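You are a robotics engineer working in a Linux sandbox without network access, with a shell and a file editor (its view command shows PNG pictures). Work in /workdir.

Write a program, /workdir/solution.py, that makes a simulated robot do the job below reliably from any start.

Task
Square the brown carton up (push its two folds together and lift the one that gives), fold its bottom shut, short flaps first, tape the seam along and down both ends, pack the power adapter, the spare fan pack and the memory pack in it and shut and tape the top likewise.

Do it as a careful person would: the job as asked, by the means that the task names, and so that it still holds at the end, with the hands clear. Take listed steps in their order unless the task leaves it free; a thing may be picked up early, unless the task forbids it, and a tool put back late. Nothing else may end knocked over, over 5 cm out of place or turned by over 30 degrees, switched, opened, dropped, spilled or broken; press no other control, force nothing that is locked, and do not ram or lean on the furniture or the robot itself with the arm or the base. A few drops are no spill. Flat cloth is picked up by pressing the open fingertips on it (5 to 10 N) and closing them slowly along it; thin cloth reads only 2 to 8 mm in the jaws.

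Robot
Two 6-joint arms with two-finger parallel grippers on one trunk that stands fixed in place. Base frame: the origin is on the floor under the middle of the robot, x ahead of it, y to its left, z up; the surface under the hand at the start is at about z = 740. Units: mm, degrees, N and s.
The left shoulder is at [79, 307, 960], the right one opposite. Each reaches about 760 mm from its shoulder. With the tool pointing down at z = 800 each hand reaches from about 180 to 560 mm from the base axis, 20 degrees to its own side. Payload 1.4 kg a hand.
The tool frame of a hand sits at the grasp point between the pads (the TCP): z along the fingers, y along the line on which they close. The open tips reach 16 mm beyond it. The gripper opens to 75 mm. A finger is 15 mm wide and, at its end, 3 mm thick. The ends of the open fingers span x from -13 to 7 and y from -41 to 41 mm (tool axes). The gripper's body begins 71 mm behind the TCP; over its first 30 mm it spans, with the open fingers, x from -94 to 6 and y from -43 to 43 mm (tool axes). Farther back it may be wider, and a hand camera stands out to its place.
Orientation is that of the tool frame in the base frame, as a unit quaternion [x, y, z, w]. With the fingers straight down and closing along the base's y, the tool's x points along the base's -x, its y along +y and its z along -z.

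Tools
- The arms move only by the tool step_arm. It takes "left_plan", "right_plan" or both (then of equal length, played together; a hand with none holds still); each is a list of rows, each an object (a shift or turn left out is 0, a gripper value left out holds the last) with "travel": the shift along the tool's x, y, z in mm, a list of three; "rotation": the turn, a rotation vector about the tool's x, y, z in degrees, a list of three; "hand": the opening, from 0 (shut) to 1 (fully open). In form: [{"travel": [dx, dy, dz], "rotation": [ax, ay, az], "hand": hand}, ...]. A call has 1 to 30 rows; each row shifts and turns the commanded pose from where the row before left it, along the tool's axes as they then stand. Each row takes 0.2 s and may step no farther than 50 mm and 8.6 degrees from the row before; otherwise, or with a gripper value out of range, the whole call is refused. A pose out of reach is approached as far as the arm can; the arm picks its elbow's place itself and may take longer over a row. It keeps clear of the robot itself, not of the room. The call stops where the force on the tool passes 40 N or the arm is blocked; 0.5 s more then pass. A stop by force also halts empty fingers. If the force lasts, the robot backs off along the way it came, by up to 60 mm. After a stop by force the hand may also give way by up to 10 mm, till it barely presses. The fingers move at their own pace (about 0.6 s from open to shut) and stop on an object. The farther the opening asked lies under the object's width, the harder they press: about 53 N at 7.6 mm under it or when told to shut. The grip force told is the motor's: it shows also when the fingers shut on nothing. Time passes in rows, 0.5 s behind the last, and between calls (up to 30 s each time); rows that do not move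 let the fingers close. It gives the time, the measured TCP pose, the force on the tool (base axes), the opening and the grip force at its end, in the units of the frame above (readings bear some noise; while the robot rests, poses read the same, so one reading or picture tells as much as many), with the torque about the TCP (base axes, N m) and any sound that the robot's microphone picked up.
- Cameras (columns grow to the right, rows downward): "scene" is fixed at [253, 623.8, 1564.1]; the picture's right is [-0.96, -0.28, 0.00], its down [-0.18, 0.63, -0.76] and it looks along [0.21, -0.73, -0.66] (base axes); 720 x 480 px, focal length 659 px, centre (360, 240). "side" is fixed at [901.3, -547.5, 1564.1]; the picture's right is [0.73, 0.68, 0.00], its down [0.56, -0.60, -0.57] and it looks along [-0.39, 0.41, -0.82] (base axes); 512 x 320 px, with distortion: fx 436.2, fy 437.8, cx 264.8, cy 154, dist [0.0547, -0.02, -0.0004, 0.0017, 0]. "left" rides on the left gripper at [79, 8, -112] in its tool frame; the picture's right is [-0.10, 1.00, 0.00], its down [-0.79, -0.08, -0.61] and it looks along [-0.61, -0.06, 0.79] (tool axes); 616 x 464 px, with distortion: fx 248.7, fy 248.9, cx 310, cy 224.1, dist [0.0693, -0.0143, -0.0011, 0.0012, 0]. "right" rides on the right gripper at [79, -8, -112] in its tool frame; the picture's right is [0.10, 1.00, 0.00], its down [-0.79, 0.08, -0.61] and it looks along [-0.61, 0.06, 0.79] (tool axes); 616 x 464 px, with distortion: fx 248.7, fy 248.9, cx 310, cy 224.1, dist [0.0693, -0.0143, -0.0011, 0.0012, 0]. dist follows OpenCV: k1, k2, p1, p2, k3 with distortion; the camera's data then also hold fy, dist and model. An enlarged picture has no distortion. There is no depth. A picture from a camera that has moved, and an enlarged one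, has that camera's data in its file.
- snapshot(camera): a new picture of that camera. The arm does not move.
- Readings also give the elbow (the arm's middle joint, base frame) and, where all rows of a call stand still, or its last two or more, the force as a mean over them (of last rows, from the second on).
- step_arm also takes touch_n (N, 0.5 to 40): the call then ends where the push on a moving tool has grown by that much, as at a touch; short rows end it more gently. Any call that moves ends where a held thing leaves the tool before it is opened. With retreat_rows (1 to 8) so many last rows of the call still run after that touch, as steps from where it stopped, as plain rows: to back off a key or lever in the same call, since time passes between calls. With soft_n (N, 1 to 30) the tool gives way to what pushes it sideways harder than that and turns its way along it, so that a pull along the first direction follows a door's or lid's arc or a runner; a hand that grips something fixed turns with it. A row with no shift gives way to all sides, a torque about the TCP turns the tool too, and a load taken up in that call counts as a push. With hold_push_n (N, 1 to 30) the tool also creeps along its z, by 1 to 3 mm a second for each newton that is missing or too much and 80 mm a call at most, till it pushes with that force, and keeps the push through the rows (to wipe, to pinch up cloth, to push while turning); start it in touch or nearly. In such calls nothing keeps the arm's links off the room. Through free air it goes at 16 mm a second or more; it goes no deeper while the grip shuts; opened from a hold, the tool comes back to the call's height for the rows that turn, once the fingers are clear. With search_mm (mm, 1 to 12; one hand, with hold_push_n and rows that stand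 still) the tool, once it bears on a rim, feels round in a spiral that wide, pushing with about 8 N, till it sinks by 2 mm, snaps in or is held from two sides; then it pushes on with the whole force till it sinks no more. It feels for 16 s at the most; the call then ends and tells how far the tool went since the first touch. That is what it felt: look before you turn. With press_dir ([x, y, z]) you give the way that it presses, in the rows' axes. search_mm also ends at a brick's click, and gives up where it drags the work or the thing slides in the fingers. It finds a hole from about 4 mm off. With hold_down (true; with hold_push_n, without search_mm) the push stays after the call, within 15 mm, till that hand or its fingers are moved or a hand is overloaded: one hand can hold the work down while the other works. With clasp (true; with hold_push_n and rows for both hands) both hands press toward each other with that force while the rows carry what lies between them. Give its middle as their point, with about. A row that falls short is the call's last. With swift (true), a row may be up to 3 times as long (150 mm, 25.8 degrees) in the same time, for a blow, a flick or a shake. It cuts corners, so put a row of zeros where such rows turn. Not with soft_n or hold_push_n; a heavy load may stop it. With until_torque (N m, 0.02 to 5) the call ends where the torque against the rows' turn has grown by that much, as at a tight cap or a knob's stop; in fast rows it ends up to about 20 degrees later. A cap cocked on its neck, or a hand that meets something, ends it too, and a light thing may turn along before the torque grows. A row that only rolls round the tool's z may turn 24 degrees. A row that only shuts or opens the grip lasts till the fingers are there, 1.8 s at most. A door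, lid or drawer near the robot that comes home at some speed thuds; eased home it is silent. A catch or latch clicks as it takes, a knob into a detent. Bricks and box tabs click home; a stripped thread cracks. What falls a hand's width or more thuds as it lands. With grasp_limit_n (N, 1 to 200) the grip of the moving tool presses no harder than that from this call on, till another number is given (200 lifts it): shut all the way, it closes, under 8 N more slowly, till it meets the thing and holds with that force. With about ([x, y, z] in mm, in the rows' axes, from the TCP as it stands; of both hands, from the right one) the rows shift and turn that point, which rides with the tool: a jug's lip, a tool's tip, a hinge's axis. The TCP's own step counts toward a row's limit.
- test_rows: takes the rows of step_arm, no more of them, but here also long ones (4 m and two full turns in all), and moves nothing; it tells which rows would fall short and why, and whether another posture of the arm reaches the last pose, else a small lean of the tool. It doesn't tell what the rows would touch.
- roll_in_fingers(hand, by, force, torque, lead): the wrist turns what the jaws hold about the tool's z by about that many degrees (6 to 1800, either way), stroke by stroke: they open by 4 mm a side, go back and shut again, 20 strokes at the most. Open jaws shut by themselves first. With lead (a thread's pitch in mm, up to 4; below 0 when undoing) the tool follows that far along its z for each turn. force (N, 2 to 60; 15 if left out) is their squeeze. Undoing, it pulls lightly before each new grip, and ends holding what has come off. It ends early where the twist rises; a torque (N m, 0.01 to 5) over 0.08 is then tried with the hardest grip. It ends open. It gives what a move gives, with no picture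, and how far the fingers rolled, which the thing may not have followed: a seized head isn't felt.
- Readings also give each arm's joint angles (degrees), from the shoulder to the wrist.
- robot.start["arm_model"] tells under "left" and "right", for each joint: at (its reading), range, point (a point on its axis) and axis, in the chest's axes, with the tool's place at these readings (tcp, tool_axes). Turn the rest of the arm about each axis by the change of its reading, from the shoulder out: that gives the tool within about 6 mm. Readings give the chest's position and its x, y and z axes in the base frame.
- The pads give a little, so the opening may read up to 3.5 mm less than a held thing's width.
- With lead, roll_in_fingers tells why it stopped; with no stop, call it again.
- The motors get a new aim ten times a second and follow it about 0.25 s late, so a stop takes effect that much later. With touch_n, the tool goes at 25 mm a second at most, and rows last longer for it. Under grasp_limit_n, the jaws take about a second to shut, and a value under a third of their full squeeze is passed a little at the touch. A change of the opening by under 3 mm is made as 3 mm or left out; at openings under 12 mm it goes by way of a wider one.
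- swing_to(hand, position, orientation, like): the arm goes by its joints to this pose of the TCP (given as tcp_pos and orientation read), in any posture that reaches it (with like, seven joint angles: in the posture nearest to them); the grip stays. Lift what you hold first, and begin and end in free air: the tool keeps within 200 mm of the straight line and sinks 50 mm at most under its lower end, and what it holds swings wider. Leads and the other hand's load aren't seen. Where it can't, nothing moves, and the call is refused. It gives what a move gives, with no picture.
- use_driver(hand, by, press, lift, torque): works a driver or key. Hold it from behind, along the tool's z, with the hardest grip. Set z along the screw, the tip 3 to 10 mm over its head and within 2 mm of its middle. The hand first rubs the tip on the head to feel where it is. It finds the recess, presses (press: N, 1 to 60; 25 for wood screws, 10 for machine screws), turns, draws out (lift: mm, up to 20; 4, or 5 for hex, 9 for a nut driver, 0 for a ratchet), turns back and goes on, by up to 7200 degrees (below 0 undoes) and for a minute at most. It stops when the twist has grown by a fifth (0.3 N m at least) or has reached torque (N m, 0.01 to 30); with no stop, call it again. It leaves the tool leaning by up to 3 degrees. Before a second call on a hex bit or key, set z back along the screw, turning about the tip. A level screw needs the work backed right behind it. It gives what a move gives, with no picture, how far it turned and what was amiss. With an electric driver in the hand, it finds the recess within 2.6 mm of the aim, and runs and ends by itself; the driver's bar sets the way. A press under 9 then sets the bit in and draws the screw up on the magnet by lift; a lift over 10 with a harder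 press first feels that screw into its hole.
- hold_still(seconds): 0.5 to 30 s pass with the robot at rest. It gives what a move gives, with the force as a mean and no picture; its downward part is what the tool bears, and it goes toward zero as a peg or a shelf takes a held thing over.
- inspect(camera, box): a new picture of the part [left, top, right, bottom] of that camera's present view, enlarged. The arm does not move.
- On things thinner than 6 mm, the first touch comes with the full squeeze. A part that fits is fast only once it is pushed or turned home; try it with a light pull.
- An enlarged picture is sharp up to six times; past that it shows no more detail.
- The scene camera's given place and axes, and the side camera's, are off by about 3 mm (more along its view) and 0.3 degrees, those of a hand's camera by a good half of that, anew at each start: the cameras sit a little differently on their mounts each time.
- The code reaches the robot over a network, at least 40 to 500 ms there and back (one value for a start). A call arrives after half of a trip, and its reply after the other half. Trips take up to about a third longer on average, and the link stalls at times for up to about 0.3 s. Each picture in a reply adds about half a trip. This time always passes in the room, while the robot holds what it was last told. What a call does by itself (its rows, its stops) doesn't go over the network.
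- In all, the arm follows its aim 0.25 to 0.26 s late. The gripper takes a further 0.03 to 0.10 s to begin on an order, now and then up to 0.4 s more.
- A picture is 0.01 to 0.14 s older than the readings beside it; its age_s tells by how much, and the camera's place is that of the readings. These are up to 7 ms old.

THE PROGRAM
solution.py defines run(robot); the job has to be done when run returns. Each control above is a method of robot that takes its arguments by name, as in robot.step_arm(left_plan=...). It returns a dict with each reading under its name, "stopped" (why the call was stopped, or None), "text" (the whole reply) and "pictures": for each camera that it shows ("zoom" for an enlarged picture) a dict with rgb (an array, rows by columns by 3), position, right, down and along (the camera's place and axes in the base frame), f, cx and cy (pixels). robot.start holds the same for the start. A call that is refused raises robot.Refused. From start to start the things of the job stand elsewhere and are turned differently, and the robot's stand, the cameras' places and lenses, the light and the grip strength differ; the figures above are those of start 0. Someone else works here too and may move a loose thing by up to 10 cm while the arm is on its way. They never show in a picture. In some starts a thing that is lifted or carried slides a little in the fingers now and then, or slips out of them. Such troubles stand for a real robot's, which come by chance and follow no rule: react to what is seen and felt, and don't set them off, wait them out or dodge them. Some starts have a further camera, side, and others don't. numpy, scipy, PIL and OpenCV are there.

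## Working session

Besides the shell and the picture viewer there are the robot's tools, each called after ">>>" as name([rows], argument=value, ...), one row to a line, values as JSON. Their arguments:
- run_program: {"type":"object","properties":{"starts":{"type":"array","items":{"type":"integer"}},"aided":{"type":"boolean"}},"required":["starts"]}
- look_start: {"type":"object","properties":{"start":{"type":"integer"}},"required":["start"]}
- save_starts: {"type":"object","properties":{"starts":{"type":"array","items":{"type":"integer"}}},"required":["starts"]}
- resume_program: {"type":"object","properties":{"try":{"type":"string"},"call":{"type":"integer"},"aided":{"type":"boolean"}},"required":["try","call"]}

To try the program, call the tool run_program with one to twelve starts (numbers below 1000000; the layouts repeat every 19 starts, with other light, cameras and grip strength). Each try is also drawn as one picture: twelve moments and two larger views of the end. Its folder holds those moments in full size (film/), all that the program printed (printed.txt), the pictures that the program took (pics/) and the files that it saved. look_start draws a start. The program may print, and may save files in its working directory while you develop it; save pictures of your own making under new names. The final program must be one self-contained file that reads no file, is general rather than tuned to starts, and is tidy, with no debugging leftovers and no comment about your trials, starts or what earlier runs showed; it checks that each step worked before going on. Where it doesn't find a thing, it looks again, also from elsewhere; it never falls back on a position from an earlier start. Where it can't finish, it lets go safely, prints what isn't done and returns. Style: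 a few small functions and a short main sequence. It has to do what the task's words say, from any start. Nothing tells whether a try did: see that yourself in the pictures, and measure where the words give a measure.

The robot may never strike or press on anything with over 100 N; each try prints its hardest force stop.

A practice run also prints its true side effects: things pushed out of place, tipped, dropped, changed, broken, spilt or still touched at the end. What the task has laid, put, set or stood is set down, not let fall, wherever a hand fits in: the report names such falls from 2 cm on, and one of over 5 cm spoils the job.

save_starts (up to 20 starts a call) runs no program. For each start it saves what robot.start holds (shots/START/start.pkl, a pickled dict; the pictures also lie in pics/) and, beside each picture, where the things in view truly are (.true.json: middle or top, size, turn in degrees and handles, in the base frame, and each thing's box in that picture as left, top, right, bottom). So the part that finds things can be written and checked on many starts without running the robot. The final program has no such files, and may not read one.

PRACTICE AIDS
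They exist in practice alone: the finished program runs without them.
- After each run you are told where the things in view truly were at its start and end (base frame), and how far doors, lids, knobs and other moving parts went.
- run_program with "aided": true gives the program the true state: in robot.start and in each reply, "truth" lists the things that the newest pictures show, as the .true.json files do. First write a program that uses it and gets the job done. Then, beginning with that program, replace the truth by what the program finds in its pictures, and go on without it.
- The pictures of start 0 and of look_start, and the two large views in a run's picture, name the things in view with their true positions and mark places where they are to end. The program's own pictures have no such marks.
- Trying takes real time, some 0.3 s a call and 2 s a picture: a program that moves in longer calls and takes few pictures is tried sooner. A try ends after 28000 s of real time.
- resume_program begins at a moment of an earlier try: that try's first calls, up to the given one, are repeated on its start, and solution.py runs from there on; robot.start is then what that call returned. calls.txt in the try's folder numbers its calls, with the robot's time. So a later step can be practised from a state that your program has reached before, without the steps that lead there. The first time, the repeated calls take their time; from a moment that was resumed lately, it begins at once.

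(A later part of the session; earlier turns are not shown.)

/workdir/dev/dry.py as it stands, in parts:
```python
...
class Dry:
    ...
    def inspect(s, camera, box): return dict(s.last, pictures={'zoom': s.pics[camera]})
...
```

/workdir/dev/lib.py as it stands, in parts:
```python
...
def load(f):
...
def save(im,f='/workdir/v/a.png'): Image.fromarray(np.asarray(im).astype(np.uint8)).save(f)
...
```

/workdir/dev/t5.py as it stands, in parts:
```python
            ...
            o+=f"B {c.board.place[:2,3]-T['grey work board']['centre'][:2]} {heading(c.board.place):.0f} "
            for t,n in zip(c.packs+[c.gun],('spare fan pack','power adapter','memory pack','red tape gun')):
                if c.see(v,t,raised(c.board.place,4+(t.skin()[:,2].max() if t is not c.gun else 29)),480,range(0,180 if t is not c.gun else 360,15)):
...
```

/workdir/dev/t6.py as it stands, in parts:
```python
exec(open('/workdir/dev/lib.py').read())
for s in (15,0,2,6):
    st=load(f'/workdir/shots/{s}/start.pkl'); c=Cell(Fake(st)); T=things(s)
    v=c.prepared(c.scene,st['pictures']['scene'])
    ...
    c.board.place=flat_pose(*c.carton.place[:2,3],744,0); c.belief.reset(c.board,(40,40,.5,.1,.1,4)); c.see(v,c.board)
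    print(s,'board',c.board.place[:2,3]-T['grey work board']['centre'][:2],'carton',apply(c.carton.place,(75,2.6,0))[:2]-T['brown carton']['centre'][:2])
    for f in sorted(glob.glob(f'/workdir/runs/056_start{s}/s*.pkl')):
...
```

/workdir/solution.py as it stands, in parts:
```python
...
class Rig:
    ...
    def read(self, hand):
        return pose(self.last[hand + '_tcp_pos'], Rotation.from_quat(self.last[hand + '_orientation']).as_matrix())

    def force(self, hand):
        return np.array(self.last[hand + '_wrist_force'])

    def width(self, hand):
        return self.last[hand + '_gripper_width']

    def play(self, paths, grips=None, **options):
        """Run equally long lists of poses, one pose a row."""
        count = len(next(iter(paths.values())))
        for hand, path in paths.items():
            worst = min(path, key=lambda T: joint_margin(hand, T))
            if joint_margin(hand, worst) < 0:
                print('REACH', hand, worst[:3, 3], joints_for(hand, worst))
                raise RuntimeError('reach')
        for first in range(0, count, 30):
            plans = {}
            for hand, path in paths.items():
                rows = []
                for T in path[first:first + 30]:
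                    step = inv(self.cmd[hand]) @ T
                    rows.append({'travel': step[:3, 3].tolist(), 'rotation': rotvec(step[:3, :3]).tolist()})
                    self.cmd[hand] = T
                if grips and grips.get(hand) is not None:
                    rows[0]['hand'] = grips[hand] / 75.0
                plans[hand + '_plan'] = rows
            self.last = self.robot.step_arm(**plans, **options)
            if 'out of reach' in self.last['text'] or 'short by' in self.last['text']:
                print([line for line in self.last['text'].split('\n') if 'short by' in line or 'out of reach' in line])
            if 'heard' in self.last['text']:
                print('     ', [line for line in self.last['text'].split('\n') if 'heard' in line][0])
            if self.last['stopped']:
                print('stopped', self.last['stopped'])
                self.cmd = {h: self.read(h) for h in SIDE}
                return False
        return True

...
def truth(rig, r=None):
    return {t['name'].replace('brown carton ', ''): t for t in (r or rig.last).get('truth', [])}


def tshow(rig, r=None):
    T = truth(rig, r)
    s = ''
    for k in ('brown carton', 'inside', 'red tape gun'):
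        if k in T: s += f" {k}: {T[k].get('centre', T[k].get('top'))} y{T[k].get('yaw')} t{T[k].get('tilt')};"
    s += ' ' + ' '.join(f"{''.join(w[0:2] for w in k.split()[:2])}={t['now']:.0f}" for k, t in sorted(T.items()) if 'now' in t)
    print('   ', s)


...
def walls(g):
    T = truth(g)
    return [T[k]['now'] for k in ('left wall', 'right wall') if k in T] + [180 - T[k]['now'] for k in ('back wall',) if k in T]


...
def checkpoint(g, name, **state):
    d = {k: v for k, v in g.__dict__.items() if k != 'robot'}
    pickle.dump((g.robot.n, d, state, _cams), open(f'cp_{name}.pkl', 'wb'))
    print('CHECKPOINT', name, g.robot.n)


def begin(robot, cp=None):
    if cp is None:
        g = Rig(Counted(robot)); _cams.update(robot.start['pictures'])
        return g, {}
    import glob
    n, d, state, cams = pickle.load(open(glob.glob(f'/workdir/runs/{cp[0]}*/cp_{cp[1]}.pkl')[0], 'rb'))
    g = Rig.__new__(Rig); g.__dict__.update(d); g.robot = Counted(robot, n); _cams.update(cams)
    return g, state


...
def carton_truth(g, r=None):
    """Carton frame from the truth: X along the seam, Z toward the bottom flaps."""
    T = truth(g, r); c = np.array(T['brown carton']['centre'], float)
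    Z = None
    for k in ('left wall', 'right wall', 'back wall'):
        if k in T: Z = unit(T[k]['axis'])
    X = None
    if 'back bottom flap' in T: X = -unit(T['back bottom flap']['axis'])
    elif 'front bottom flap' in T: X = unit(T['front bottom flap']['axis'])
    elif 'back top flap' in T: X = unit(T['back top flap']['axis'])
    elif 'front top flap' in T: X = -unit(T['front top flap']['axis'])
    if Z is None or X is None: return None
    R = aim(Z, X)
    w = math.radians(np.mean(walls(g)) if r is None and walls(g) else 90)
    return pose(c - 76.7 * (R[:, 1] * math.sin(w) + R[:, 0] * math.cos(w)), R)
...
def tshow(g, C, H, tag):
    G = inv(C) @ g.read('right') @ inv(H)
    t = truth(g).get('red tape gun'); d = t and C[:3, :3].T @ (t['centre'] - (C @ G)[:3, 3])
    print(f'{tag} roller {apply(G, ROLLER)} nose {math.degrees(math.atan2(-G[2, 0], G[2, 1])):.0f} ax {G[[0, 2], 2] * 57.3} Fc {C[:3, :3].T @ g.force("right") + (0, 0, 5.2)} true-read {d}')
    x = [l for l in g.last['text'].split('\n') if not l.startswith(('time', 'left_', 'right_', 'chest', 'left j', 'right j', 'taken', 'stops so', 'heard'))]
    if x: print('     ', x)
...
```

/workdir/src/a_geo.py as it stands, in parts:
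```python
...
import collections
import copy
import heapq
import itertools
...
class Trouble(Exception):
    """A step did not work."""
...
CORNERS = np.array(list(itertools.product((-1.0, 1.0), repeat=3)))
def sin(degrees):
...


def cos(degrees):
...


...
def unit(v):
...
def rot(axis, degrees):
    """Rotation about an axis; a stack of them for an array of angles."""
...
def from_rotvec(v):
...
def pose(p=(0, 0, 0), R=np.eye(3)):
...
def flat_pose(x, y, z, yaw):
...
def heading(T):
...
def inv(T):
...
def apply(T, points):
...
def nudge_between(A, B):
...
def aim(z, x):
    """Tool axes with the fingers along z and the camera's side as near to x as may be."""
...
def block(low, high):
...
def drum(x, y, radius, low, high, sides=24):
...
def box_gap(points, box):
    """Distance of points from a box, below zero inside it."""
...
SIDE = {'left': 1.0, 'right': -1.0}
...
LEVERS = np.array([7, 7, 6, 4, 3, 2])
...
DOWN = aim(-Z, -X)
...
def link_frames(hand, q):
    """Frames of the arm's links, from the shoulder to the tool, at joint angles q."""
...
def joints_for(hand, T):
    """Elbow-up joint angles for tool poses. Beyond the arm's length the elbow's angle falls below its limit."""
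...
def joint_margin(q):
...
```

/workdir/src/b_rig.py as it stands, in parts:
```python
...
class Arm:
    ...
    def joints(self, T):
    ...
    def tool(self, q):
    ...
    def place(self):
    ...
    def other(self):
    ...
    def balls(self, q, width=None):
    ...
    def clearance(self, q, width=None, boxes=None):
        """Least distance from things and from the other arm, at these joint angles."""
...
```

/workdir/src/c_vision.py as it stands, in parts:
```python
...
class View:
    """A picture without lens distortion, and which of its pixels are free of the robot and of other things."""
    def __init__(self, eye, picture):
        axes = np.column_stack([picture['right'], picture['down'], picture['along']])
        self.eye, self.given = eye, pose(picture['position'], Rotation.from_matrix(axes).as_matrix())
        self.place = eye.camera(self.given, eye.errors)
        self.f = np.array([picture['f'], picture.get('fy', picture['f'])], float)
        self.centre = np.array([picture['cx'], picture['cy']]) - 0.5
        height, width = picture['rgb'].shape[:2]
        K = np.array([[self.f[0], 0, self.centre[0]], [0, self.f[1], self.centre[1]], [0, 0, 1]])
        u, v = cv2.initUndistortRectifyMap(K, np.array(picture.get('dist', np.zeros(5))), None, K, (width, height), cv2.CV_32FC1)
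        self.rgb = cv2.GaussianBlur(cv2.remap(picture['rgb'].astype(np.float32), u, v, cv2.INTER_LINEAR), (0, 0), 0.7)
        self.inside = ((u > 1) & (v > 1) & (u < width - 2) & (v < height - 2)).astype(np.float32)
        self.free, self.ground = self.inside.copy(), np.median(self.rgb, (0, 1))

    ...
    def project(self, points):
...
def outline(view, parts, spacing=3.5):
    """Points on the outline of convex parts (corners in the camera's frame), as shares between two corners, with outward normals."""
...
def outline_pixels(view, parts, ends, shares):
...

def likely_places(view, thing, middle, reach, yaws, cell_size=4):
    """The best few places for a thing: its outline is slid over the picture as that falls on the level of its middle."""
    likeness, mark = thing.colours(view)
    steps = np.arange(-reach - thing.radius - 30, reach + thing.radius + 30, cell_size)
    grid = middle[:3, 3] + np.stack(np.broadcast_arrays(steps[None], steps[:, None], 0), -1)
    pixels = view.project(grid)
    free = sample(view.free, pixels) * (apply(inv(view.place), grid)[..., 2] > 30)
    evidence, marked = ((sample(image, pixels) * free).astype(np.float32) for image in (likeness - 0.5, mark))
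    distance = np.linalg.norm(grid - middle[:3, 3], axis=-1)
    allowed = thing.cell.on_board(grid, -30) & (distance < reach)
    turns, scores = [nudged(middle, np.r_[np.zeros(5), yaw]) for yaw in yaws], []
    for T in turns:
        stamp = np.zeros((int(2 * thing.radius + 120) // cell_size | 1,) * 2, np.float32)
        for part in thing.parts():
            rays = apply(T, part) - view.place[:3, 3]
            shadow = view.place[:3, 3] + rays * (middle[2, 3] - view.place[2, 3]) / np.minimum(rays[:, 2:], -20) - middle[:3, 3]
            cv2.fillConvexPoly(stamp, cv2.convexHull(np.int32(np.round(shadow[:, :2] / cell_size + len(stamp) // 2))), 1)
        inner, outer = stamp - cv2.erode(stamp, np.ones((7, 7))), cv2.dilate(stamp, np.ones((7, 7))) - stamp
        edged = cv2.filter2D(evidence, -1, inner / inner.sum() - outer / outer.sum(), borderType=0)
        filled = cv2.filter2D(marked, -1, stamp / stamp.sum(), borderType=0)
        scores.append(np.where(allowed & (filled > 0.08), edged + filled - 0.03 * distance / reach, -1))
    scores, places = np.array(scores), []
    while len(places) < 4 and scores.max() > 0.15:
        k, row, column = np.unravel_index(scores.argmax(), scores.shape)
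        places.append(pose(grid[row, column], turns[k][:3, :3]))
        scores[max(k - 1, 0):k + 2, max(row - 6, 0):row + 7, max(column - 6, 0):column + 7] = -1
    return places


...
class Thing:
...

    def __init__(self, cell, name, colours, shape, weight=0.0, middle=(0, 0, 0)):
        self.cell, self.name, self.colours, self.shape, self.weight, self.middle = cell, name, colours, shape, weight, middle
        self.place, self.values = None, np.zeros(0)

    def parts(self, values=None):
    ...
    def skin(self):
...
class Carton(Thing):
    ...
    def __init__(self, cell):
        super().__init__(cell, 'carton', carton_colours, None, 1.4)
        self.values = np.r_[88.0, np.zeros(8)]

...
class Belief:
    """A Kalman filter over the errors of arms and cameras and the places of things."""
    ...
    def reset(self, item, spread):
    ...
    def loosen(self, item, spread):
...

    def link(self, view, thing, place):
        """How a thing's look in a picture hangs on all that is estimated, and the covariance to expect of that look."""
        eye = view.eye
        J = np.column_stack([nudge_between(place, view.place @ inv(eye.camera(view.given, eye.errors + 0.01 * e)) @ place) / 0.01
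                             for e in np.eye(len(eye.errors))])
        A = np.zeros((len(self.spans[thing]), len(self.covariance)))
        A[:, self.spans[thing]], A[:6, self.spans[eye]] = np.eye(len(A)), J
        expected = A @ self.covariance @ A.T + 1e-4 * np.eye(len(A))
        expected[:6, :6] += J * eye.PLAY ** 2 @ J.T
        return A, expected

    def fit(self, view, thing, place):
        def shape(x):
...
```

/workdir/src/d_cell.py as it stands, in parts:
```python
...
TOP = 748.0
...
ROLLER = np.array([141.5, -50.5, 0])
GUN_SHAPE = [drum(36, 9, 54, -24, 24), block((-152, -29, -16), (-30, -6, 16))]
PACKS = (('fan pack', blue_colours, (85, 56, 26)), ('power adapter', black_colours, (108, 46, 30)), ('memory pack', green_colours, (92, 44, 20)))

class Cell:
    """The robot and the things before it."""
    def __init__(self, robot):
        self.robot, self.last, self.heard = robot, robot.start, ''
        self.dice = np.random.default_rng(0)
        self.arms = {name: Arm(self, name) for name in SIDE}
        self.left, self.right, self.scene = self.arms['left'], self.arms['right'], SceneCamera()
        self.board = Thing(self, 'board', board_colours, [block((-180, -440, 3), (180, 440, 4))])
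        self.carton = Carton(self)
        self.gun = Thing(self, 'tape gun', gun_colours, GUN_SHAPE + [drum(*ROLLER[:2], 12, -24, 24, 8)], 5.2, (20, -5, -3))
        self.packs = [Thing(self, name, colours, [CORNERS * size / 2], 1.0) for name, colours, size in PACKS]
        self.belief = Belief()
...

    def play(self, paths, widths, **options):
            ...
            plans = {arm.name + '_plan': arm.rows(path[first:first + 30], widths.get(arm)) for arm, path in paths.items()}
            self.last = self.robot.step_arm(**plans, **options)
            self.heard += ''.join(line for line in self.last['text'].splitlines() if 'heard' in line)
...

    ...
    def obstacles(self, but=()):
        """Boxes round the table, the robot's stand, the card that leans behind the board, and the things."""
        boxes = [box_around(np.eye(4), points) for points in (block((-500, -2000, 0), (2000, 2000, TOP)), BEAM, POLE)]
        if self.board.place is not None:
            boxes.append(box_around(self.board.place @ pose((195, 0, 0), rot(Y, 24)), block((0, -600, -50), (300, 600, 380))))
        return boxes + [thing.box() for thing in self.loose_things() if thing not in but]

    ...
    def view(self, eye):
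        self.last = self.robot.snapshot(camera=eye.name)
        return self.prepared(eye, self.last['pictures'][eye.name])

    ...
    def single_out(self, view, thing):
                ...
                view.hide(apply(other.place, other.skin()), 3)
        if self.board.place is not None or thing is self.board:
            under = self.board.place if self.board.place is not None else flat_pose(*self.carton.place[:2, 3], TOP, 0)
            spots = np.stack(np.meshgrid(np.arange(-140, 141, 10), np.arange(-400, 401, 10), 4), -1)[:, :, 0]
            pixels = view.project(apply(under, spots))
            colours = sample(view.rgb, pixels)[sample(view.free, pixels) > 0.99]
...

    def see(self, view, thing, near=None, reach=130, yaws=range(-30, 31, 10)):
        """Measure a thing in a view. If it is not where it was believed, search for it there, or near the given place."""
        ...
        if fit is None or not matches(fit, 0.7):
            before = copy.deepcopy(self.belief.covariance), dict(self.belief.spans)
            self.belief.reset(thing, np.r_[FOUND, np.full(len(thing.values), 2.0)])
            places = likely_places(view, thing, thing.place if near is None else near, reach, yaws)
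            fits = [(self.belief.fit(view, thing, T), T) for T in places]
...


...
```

```bash
cd /workdir/src; grep -n -A7 "^def pushing" ../dev/core.py; python3 - <<'E'
s=open('c_vision.py').read()
s=s.replace("def likely_places(view, thing, middle, reach, yaws, cell_size=4):","def likely_places(view, thing, middle, reach, cell_size=4):")
s=s.replace("for yaw in yaws], []","for yaw in thing.yaws], []")
s=s.replace('''    def __init__(self, cell, name, colours, shape, weight=0.0, middle=(0, 0, 0)):
        self.cell, self.name, self.colours, self.shape, self.weight, self.middle = cell, name, colours, shape, weight, middle
        self.place, self.values = None, np.zeros(0)
''','''    def __init__(self, cell, name, colours, shape, yaws, weight=0.0, middle=(0, 0, 0)):
        self.cell, self.name, self.colours, self.shape, self.yaws = cell, name, colours, shape, yaws
        self.weight, self.middle = weight, middle
        self.place, self.values = None, np.zeros(0)
''')
s=s.replace("carton_colours, None, 1.4)","carton_colours, None, range(-36, 37, 6))")
s=s.replace('''    def link(self, view''','''    def doubt(self, thing):
        """How far off the thing's corners may be, by its shift and by its turn on the board."""
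        x, y, *_, yaw = np.diag(self.covariance)[self.spans[thing][:6]]
        return math.sqrt(x + y + yaw * (thing.radius / 57) ** 2)

    def link(self, view''')
open('c_vision.py','w').write(s)
s=open('d_cell.py').read()
s=s.replace("[block((-180, -440, 3), (180, 440, 4))])","[block((-180, -440, -1), (180, 440, 0))], range(-12, 13, 4))")
s=s.replace("np.arange(-400, 401, 10), 4)","np.arange(-400, 401, 10), 0)")
s=s.replace("GUN_SHAPE + [drum(*ROLLER[:2], 12, -24, 24, 8)], 5.2, (20, -5, -3))","GUN_SHAPE, range(0, 360, 12), 5.2, (20, -5, -3))")
s=s.replace("block((-152, -29, -16), (-30, -6, 16))]","block((-152, -29, -16), (-30, -6, 16)), drum(*ROLLER[:2], 12, -24, 24, 8)]")
s=s.replace("[CORNERS * size / 2], 1.0)","[CORNERS * size / 2], range(0, 180, 15), 1.0)")
s=s.replace("near=None, reach=130, yaws=range(-30, 31, 10)):","near=None, reach=160):")
s=s.replace("else near, reach, yaws)","else near, reach)")
s=s.replace('''        if self.board.place is not None or thing is self.board:
            under = self.board.place if self.board.place is not None else flat_pose(*self.carton.place[:2, 3], TOP, 0)
''','''        if self.board.place is not None:
''').replace("apply(under, spots)","apply(self.board.place, spots)")
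s=s.replace("copy.deepcopy(self.belief.covariance), dict","self.belief.covariance.copy(), dict")
s=s.replace("pose((195, 0, 0), rot(Y, 24))","pose((197, 0, 0), rot(Y, 24))")
open('d_cell.py','w').write(s)
s=open('a_geo.py').read().replace("import copy\n","")
open('a_geo.py','w').write(s)
E
cat > e_look.py <<'E'


# ---------------------------------------------------------------- looking for things

TURNS = np.array([rot(Z, way) @ rot(Y, lean) @ rot(Z, roll - way) @ DOWN for lean in range(0, 76, 15)
                  for way in np.linspace(0, 360, 1 + lean // 3, endpoint=False) for roll in range(0, 360, 20)])
SIGHT = unit((-0.22, 0, 1))
LYING = np.array([[0, 0, -1.0], [1, 0, 0], [0, -1, 0]])
PUSHED = (8, 8, 0.5, 0.3, 0.3, 4)


def viewpoint(arm, thing, target, distance, tried=(), along=None):
    """Joint angles from which the hand's camera has a free view of the target: near by, but unlike those tried."""
    T = pose(target, TURNS) @ pose(-distance * SIGHT - (79, 0, -112))
    q = arm.joints(T)
    T, q = T[joint_margin(q) > 8], q[joint_margin(q) > 8]
    eyes = apply(T, (79, 0, -112))
    rays = np.linspace(eyes, target, 10)[:-1]
    others, radii = arm.other.balls(arm.other.q)
    gaps = [(cdist(rays.reshape(-1, 3), others) - radii - 40).min(1).reshape(rays.shape[:-1])]
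    gaps += [box_gap(rays, box) - 15 for box in arm.cell.obstacles(but=[thing])[1:]]
    cost = np.linalg.norm((q - arm.order) * LEVERS, axis=1) + 30 * np.maximum(-np.min(gaps, (0, 1)), 0)
    cost += 100 * np.maximum(35 - arm.clearance(q), 0)
    cost += 2500 * (1 - (target - eyes) / distance @ unit(-Z if along is None else along))
    for earlier in tried:
        cost += 15 * np.maximum(80 - np.linalg.norm((q - earlier) * (1, 1, 1, 1, 1.5, 0.6), axis=1), 0)
    if len(q) == 0:
        raise Trouble(f'the {arm.name} hand cannot get a view of the {thing.name}')
    return q[cost.argmin()]


def lying_at(thing, x, y, yaw=0.0):
    return flat_pose(x, y, TOP + (29 if thing is thing.cell.gun else thing.skin()[:, 2].max()), yaw)


def find(arm, thing, distance=260, along=None, tried=None):
    """Look with a hand's camera, from one place after another, till the thing's place is known well."""
    cell, tried = arm.cell, [] if tried is None else tried
    if thing.place is not None:
        cell.belief.loosen(thing, PUSHED)
    spots = itertools.cycle((0.3, -0.3, 0) if arm is cell.left else (-0.3, 0.3, 0))
    for attempt in range(7):
        near = thing.place
        if near is None or (attempt > 3 and thing is not cell.carton):
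            near = lying_at(thing, *apply(cell.board.place, (0, 900 * next(spots), 0))[:2])
        tried.append(viewpoint(arm, thing, near[:3, 3], distance + 25 * attempt, tried, along))
        arm.go(arm.tool(tried[-1]))
        if cell.see(cell.view(arm), thing, near, 250) and cell.belief.doubt(thing) < 4.5:
            return
        if attempt % 2:
            cell.see(cell.view(cell.scene), thing, near, 450)
    raise Trouble(f'the {thing.name} is not found')


def glance(thing, *eyes):
    """Measure a thing anew with cameras that stay where they are. Tells whether that was enough."""
    cell = thing.cell
    cell.belief.loosen(thing, PUSHED)
    return any(cell.see(cell.view(eye), thing) and cell.belief.doubt(thing) < 4.5 for eye in eyes)


def rest(arm, width=None):
    arm.go(pose((290, 400 * SIDE[arm.name], 990), rot(Z, 20 * SIDE[arm.name]) @ DOWN), width)


def find_flat_carton(cell):
    """Search the table before the robot with the scene camera, then with the hands' cameras."""
    near, tried = pose((450, -150, TOP + 6), LYING), []
    view = cell.prepared(cell.scene, cell.last['pictures']['scene'])
    for arm in (cell.right, cell.left) * 3:
        if cell.see(view, cell.carton, near, 350):
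            return
        tried.append(viewpoint(arm, cell.carton, near[:3, 3], 420, tried))
        arm.go(arm.tool(tried[-1]))
        view = cell.view(arm)
        if not cell.see(view, cell.carton, near, 350):
            rest(arm)
            view = cell.view(cell.scene)
    raise Trouble('the carton is not found')


def survey(cell):
    """Find everything. The looks at the flat carton from many sides also show the errors of the arms' readings."""
    find_flat_carton(cell)
    cell.board.place = flat_pose(*cell.carton.place[:2, 3], TOP, 0)
    cell.belief.reset(cell.board, (40, 40, 0.5, 0.1, 0.1, 4))
    for arm in (cell.left, cell.right):
        rest(arm)
    view = cell.view(cell.scene)
    for thing in [cell.carton, cell.board]:
        cell.see(view, thing)
    for thing in cell.packs + [cell.gun]:
        cell.see(view, thing, lying_at(thing, *cell.board.place[:2, 3]), 480)
    for arm, things in ((cell.right, [cell.gun]), (cell.left, cell.packs)):
        calibrate(arm)
        for thing in things:
            if thing.place is None or cell.belief.doubt(thing) > 4.5:
                find(arm, thing, 330)
        rest(arm)


def calibrate(arm, looks=5):
    cell, tried, seen = arm.cell, [], 0
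    while seen < looks:
        if len(tried) > 2 * looks:
            raise Trouble(f'the {arm.name} camera does not see the carton')
        tried.append(viewpoint(arm, cell.carton, cell.carton.place[:3, 3], 340, tried, (0.3, -0.3 * SIDE[arm.name], -1)))
        arm.go(arm.tool(tried[-1]))
        view = cell.view(arm)
        seen += cell.see(view, cell.carton)
        if cell.belief.doubt(cell.board) > 12:
            cell.see(view, cell.board)
E
cat > z_dbg.py <<'E'


# ================================================================ DEBUG (not in the final program)
import builtins, glob, pickle, traceback, time
from PIL import Image
np.set_printoptions(precision=1, suppress=True, linewidth=220)
_log = open('log.txt', 'w')
def log(*a):
    builtins.print(*a, file=_log, flush=True)
def print(*a):
    builtins.print(*a); log('PRINT', *a)
NAMES = {'fan pack': 'spare fan pack', 'power adapter': 'power adapter', 'memory pack': 'memory pack', 'tape gun': 'red tape gun', 'board': 'grey work board'}
class Counted:
    def __init__(self, robot, n=0):
        self._r, self.n, self.start, self.Refused = robot, n, robot.start, robot.Refused
    def __getattr__(self, k):
        f = getattr(self._r, k)
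        def call(**a):
            self.n += 1
            r = f(**a)
            x = [l for l in r['text'].split('\n') if l and not l.startswith(('time', 'left_', 'right_', 'chest', 'left j', 'right j', 'taken', 'stops so', 'truth', 'picture', 'scene', 'left:', 'right:'))]
            if x and k == 'step_arm': log('      [%d]' % self.n, ' / '.join(x)[:200])
            return r
        return call
def truth(cell):
    return {t['name'].replace('brown carton ', ''): t for t in cell.last.get('truth') or []}
def carton_truth(cell):
    T = truth(cell)
    if 'brown carton' not in T: return None
    Zs = [unit(T[k]['axis']) for k in ('left wall', 'right wall', 'back wall') if k in T]
    Xs = [s * unit(T[k]['axis']) for k, s in (('back bottom flap', -1), ('front bottom flap', 1), ('back top flap', 1), ('front top flap', -1)) if k in T]
    ws = [T[k]['now'] for k in ('left wall', 'right wall') if k in T] + [180 - T[k]['now'] for k in ('back wall',) if k in T]
    if not Zs or not Xs: return None
    R = aim(Zs[0], Xs[0]); w = np.mean(ws)
    C = pose(np.array(T['brown carton']['centre']) - 76.7 * R[:, 1] * sin(w) - 75 * R[:, 0] * cos(w), R)
    fl = [T.get(f'{a} {b} flap', {}).get('now', np.nan) for b in ('bottom', 'top') for a in ('left', 'right', 'front', 'back')]
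    if R[2, 2] < -0.5:
        return C @ pose(R=rot(X, 180)), np.array([w - 90] + [fl[k] for k in (4, 5, 7, 6, 0, 1, 3, 2)])
    return C, np.array([90 - w] + fl)
def against_truth(thing):
    cell = thing.cell
    if thing.place is None: return 'unknown'
    if thing is cell.carton:
        t = carton_truth(cell)
        if t is None: return f'at {thing.place[:3, 3]} {thing.values.round()}'
        return f'at {t[0][:3, 3].round()} y{heading(t[0]):.0f} err {nudge_between(t[0], thing.place)} true {t[1].round()} est {thing.values.round()}'
    t = truth(cell).get(NAMES[thing.name])
    if t is None: return f'at {thing.place[:3, 3]} y{heading(thing.place):.0f}'
    return f"at {t['centre']} tilt {t['tilt']} err {thing.place[:3, 3] - t['centre']} {(heading(thing.place) - t['yaw'] + 45) % 90 - 45:.1f}"
_pics = [0]
def overlay(v, things, text=''):
    im = (v.rgb * (0.6 + 0.4 * v.inside[..., None])).astype(np.uint8).copy()
    for t in things:
        if t.place is None: continue
        parts = [apply(inv(v.place) @ t.place, p) for p in t.parts()]
        e, s, n = outline(v, parts, 5)
        for p in outline_pixels(v, parts, e, s): cv2.circle(im, (int(round(p[0])), int(round(p[1]))), 1, (255, 0, 255), -1)
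    cv2.putText(im, text, (5, im.shape[0] - 8), 0, 0.7, (255, 255, 0), 2)
    return im
def state_of(cell):
    items = {i.name: i for i in [cell.left, cell.right, cell.scene, cell.board, cell.carton, cell.gun] + cell.packs}
    plain = lambda o: {k: v for k, v in o.__dict__.items() if k not in ('cell', 'colours', 'held', 'shape', 'yaws', 'robot', 'arms', 'left', 'right', 'scene', 'board', 'carton', 'gun', 'packs', 'belief')}
    d = dict(items={k: plain(v) for k, v in items.items()}, cell=plain(cell), cov=cell.belief.covariance, spans={k.name: v for k, v in cell.belief.spans.items()},
             held={a.name: a.held and a.held.name for a in cell.arms.values()}, n=cell.robot.n)
    d['cell']['last'] = {k: v for k, v in cell.last.items() if k != 'pictures'}
    return d
def restore(cell, d):
    items = {i.name: i for i in [cell.left, cell.right, cell.scene, cell.board, cell.carton, cell.gun] + cell.packs}
    for k, v in d['items'].items(): items[k].__dict__.update(v)
    cell.__dict__.update(d['cell']); cell.belief.covariance = d['cov']; cell.belief.spans = {items[k]: v for k, v in d['spans'].items()}
    for k, v in d['held'].items(): cell.arms[k].held = v and items[v]
    cell.robot.n = d['n']
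def checkpoint(cell, name):
    pickle.dump(state_of(cell), open(f'cp_{name}.pkl', 'wb')); log('CHECKPOINT', name, cell.robot.n, 't', cell.last['time'])
def begin(robot, cp=None):
    cell = Cell(Counted(robot))
    if cp: restore(cell, pickle.load(open(glob.glob(f'/workdir/runs/{cp[0]}*/cp_{cp[1]}.pkl')[0], 'rb')))
    return cell
_see, _update, _prepared = Cell.see, Belief.update, Cell.prepared
def prepared(self, eye, picture):
    v = _prepared(self, eye, picture); v.picture = picture
    return v
def update(self, view, thing, fit):
    view.fit = fit; _update(self, view, thing, fit)
def see(self, view, thing, *a, **k):
    view.fit = None; before = pickle.dumps(dict(state=state_of(self), picture=view.picture, thing=thing.name, eye=view.eye.name, args=a, options=k))
    ok = _see(self, view, thing, *a, **k); _pics[0] += 1
    log(f'   see{_pics[0]} [{self.robot.n}] {view.eye.name} {thing.name}', f'{view.fit.share:.2f}/{view.fit.count} doubt {self.belief.doubt(thing):.1f} {against_truth(thing)}' if ok else 'NO')
    Image.fromarray(overlay(view, [thing], f'{_pics[0]} {thing.name} {ok}')).save(f's{_pics[0]:03d}.jpg', quality=88)
    if not ok or KEEP: open(f's{_pics[0]:03d}.pkl', 'wb').write(before)
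    return ok
KEEP = True
Cell.see, Belief.update, Cell.prepared = see, update, prepared
def shot(cell, camera='scene', point=None, half=250):
    r = cell.robot.snapshot(camera=camera); p = r['pictures'][camera]
    if point is not None:
        v = View(cell.scene, p); u, w = v.project(np.array(point, float)); H, W = p['rgb'].shape[:2]
        a = min(half * p['f'] / np.linalg.norm(np.array(point) - p['position']), W / 2); b = a * H / W
        u, w = np.clip(u, a, W - a), np.clip(w, b, H - b)
        p = cell.robot.inspect(camera=camera, box=[int(u - a), int(w - b), int(u + a), int(w + b)])['pictures']['zoom']
    _pics[0] += 1; Image.fromarray(p['rgb']).save(f's{_pics[0]:03d}.jpg', quality=88); log(f'   shot{_pics[0]}')
VERBOSE = [False]
_play = Cell.play
def play(self, paths, widths, **options):
    try:
        return _play(self, paths, widths, **options)
    finally:
        if VERBOSE[0]:
            t = carton_truth(self); C = t[0] if t else self.carton.place
            o = ''
            for a in paths:
                p = apply(inv(C) @ a.place @ inv(a.hold), ROLLER) if a.held is self.gun else apply(inv(C), a.tip)
                o += f' {a.name[0]} {p.round()} F{(C[:3, :3].T @ a.force).round()} w{a.width:.0f}'
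            log(f'     [{self.robot.n}]' + o, '|', '' if t is None else f'{C[:3, 3].round()} y{heading(C):.0f} t{np.degrees(np.arccos(min(1, np.abs(C[2, :3]).max()))):.0f} ' + ' '.join(f'{v:.0f}' for v in t[1]))
Cell.play = play
E
cat > ../mk.sh <<'E'
#!/bin/bash
# mk.sh [extra.py]: final program, or with the debug part and an extra file
cd /workdir/src; cat [a-x]_*.py > /workdir/solution.py
if [ -n "$1" ]; then cat z_dbg.py /workdir/dev/$1 >> /workdir/solution.py; fi
python3 -c "import ast;ast.parse(open('/workdir/solution.py').read())"
E
chmod +x ../mk.sh
cat > ../dev/x1.py <<'E'
def run(robot):
    cell = begin(robot)
    try:
        survey(cell); checkpoint(cell, 'surveyed')
        for t in cell.packs: find(cell.left, t)
        find(cell.right, cell.gun)
        log(cell.left.errors, cell.right.errors)
    except Exception: log(traceback.format_exc())
E
cat > ../dev/fake.py <<'E'
"""Ideal robot and ideal looks for reach and clearance checks."""
exec(open('/workdir/dev/lib.py').read())
class Ideal:
    Refused=RuntimeError
    def __init__(s,start):
        s.start=start; s.T={h:pose(start[h+'_tcp_pos'],Rotation.from_quat(start[h+'_orientation']).as_matrix()) for h in SIDE}; s.w={h:75 for h in SIDE}; s.rows=s.calls=s.pics=0; s.cell=None
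    def reply(s):
        r=dict(stopped=None,text='heard: rip, rip, rip, snap',pictures=s.start['pictures'],time=0)
        for h in SIDE:
            T=s.T[h]
            if s.cell and s.cell.arms[h].held is not None:
                a=s.cell.arms[h]; q=joints_for(h,T); T=link_frames(h,q+a.sag(q))[-1]
            r.update({h+'_tcp_pos':T[:3,3].tolist(),h+'_orientation':Rotation.from_matrix(T[:3,:3]).as_quat(),h+'_gripper_width':s.w[h],h+'_wrist_force':[0,0,0],h+'_torque':[0,0,0]})
        return r
    def step_arm(s,left_plan=None,right_plan=None,**k):
        s.calls+=1; s.rows+=len(left_plan or right_plan)
        for h,p in (('left',left_plan),('right',right_plan)):
            for r in p or []:
                assert np.linalg.norm(r['travel'])<=50 and np.linalg.norm(r['rotation'])<=8.6,r
                s.T[h]=s.T[h]@pose(r['travel'],from_rotvec(r['rotation']))
                if 'hand' in r: s.w[h]=r['hand']*75
        return s.reply()
    def snapshot(s,camera): s.pics+=1; return s.reply()
    def hold_still(s,seconds): return s.reply()
def ideal_cell(s):
    st=load(f'/workdir/shots/{s}/start.pkl'); r=Ideal(st); c=Cell(r); r.cell=c; T=things(s)
    b=np.array(T['grey work board']['centre'],float); t=T.get('brown carton',{'centre':b+(-30,75,0),'yaw':-90})
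    true={c.board:flat_pose(b[0],b[1],TOP,0),c.gun:flat_pose(b[0]-4,b[1]-308,777,6),
          c.carton:flat_pose(*t['centre'][:2],TOP,t['yaw']+90)@pose((0,0,3.5),LYING)@pose((-75,-2.6,0))}
    for p in c.packs:
        t=T[{'fan pack':'spare fan pack'}.get(p.name,p.name)]; true[p]=lying_at(p,*t['centre'][:2],t['yaw']+90)
    def see(view,thing,near=None,reach=0):
        if thing in true: thing.place=true.pop(thing)
        c.belief.reset(thing,np.full(6+len(thing.values),0.5)); return True
    c.see=see; c.prepared=lambda e,p:None
    return c
E
cd ../dev; cat > t7.py <<'E'
exec(open('/workdir/dev/fake.py').read())
for s in (0,2,6,9):
    c=ideal_cell(s); t0=time.time()
    go=Arm.go
    def g(self,T,width=None):
        go(self,T,width); print('   ',self.name,self.q.round(),self.place[:3,3].round(),round(self.clearance(self.q)))
    Arm.go=g if s==0 else go
    survey(c)
    for t in c.packs: find(c.left,t)
    find(c.right,c.gun)
    Arm.go=go
    print(s,c.robot.rows,c.robot.calls,c.robot.pics,time.time()-t0)
E
python3 t7.py
```

```text
118:def pushing(hand, T, force, point=None):
119-    """The command at which the soft arm, held up at pose T, pushes with this force."""
120-    q = joints_for(hand, T)
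121-    J = jacobian(hand, q, apply(T, (0, 0, 12)) if point is None else np.asarray(point, float))
122-    return link_frames(hand, q + np.degrees(J[:3].T @ force / STIFFNESS))[-1]
123-
124-
125-def leaned(hand, point, R, offset=(0, 0, 16), margin=10.0):
    left [-23.   5.  97.  78.  90.  -3.] [290. 400. 990.] 167
    right [-23.   5.  97.  78.  90.  -3.] [ 290. -400.  990.] 167
    right [-28.  18.  99.  56.  61.  34.] [ 405. -368.  944.] 150
    right [ -3.  20.  83.  70.  77. -82.] [ 446. -324.  968.] 188
    right [ 29.  -8. 129.  37. 110. -75.] [ 368. -243.  943.] 151
    right [ -14.  -35.  158.   18.   65. -105.] [ 329. -334.  911.] 103
    right [-40. -17. 158.  14.  52. 109.] [ 327. -343.  906.] 57
    right [-23.   5.  97.  78.  90.  -3.] [ 290. -400.  990.] 167
    left [ 41.  35.  96.   7.  71. 109.] [ 418. -132.  907.] 111
    left [51. 52. 44. 53. 90. 91.] [ 406. -193.  945.] 100
    left [ 62.  58.  33.  59.  95. -79.] [ 397. -201.  945.] 64
    left [ 67.  34.  96.   7. 104. -99.] [ 359. -173.  908.] 60
    left [47. 39. 76. 22. 75. -6.] [ 417. -140.  914.] 131
    left [-23.   5.  97.  78.  90.  -3.] [290. 400. 990.] 167
    left [ 22.  36.  81.  51.  80. 103.] [478.  57. 894.] 108
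    left [ 18.  49.  69.  36.  75. 101.] [578.  45. 879.] 79
    left [ 3. 33. 85. 53. 77. 84.] [493. 200. 891.] 111
    right [ -21.   36.   77.   55.  100. -102.] [ 486. -534.  910.] 94
0 249 19 15 1.211615800857544
2 251 19 15 1.2183098793029785
6 300 21 15 1.102031946182251
9 264 20 15 1.0566370487213135
```

```bash
cd /workdir; ./mk.sh x1.py
```

```text
(no output)
```

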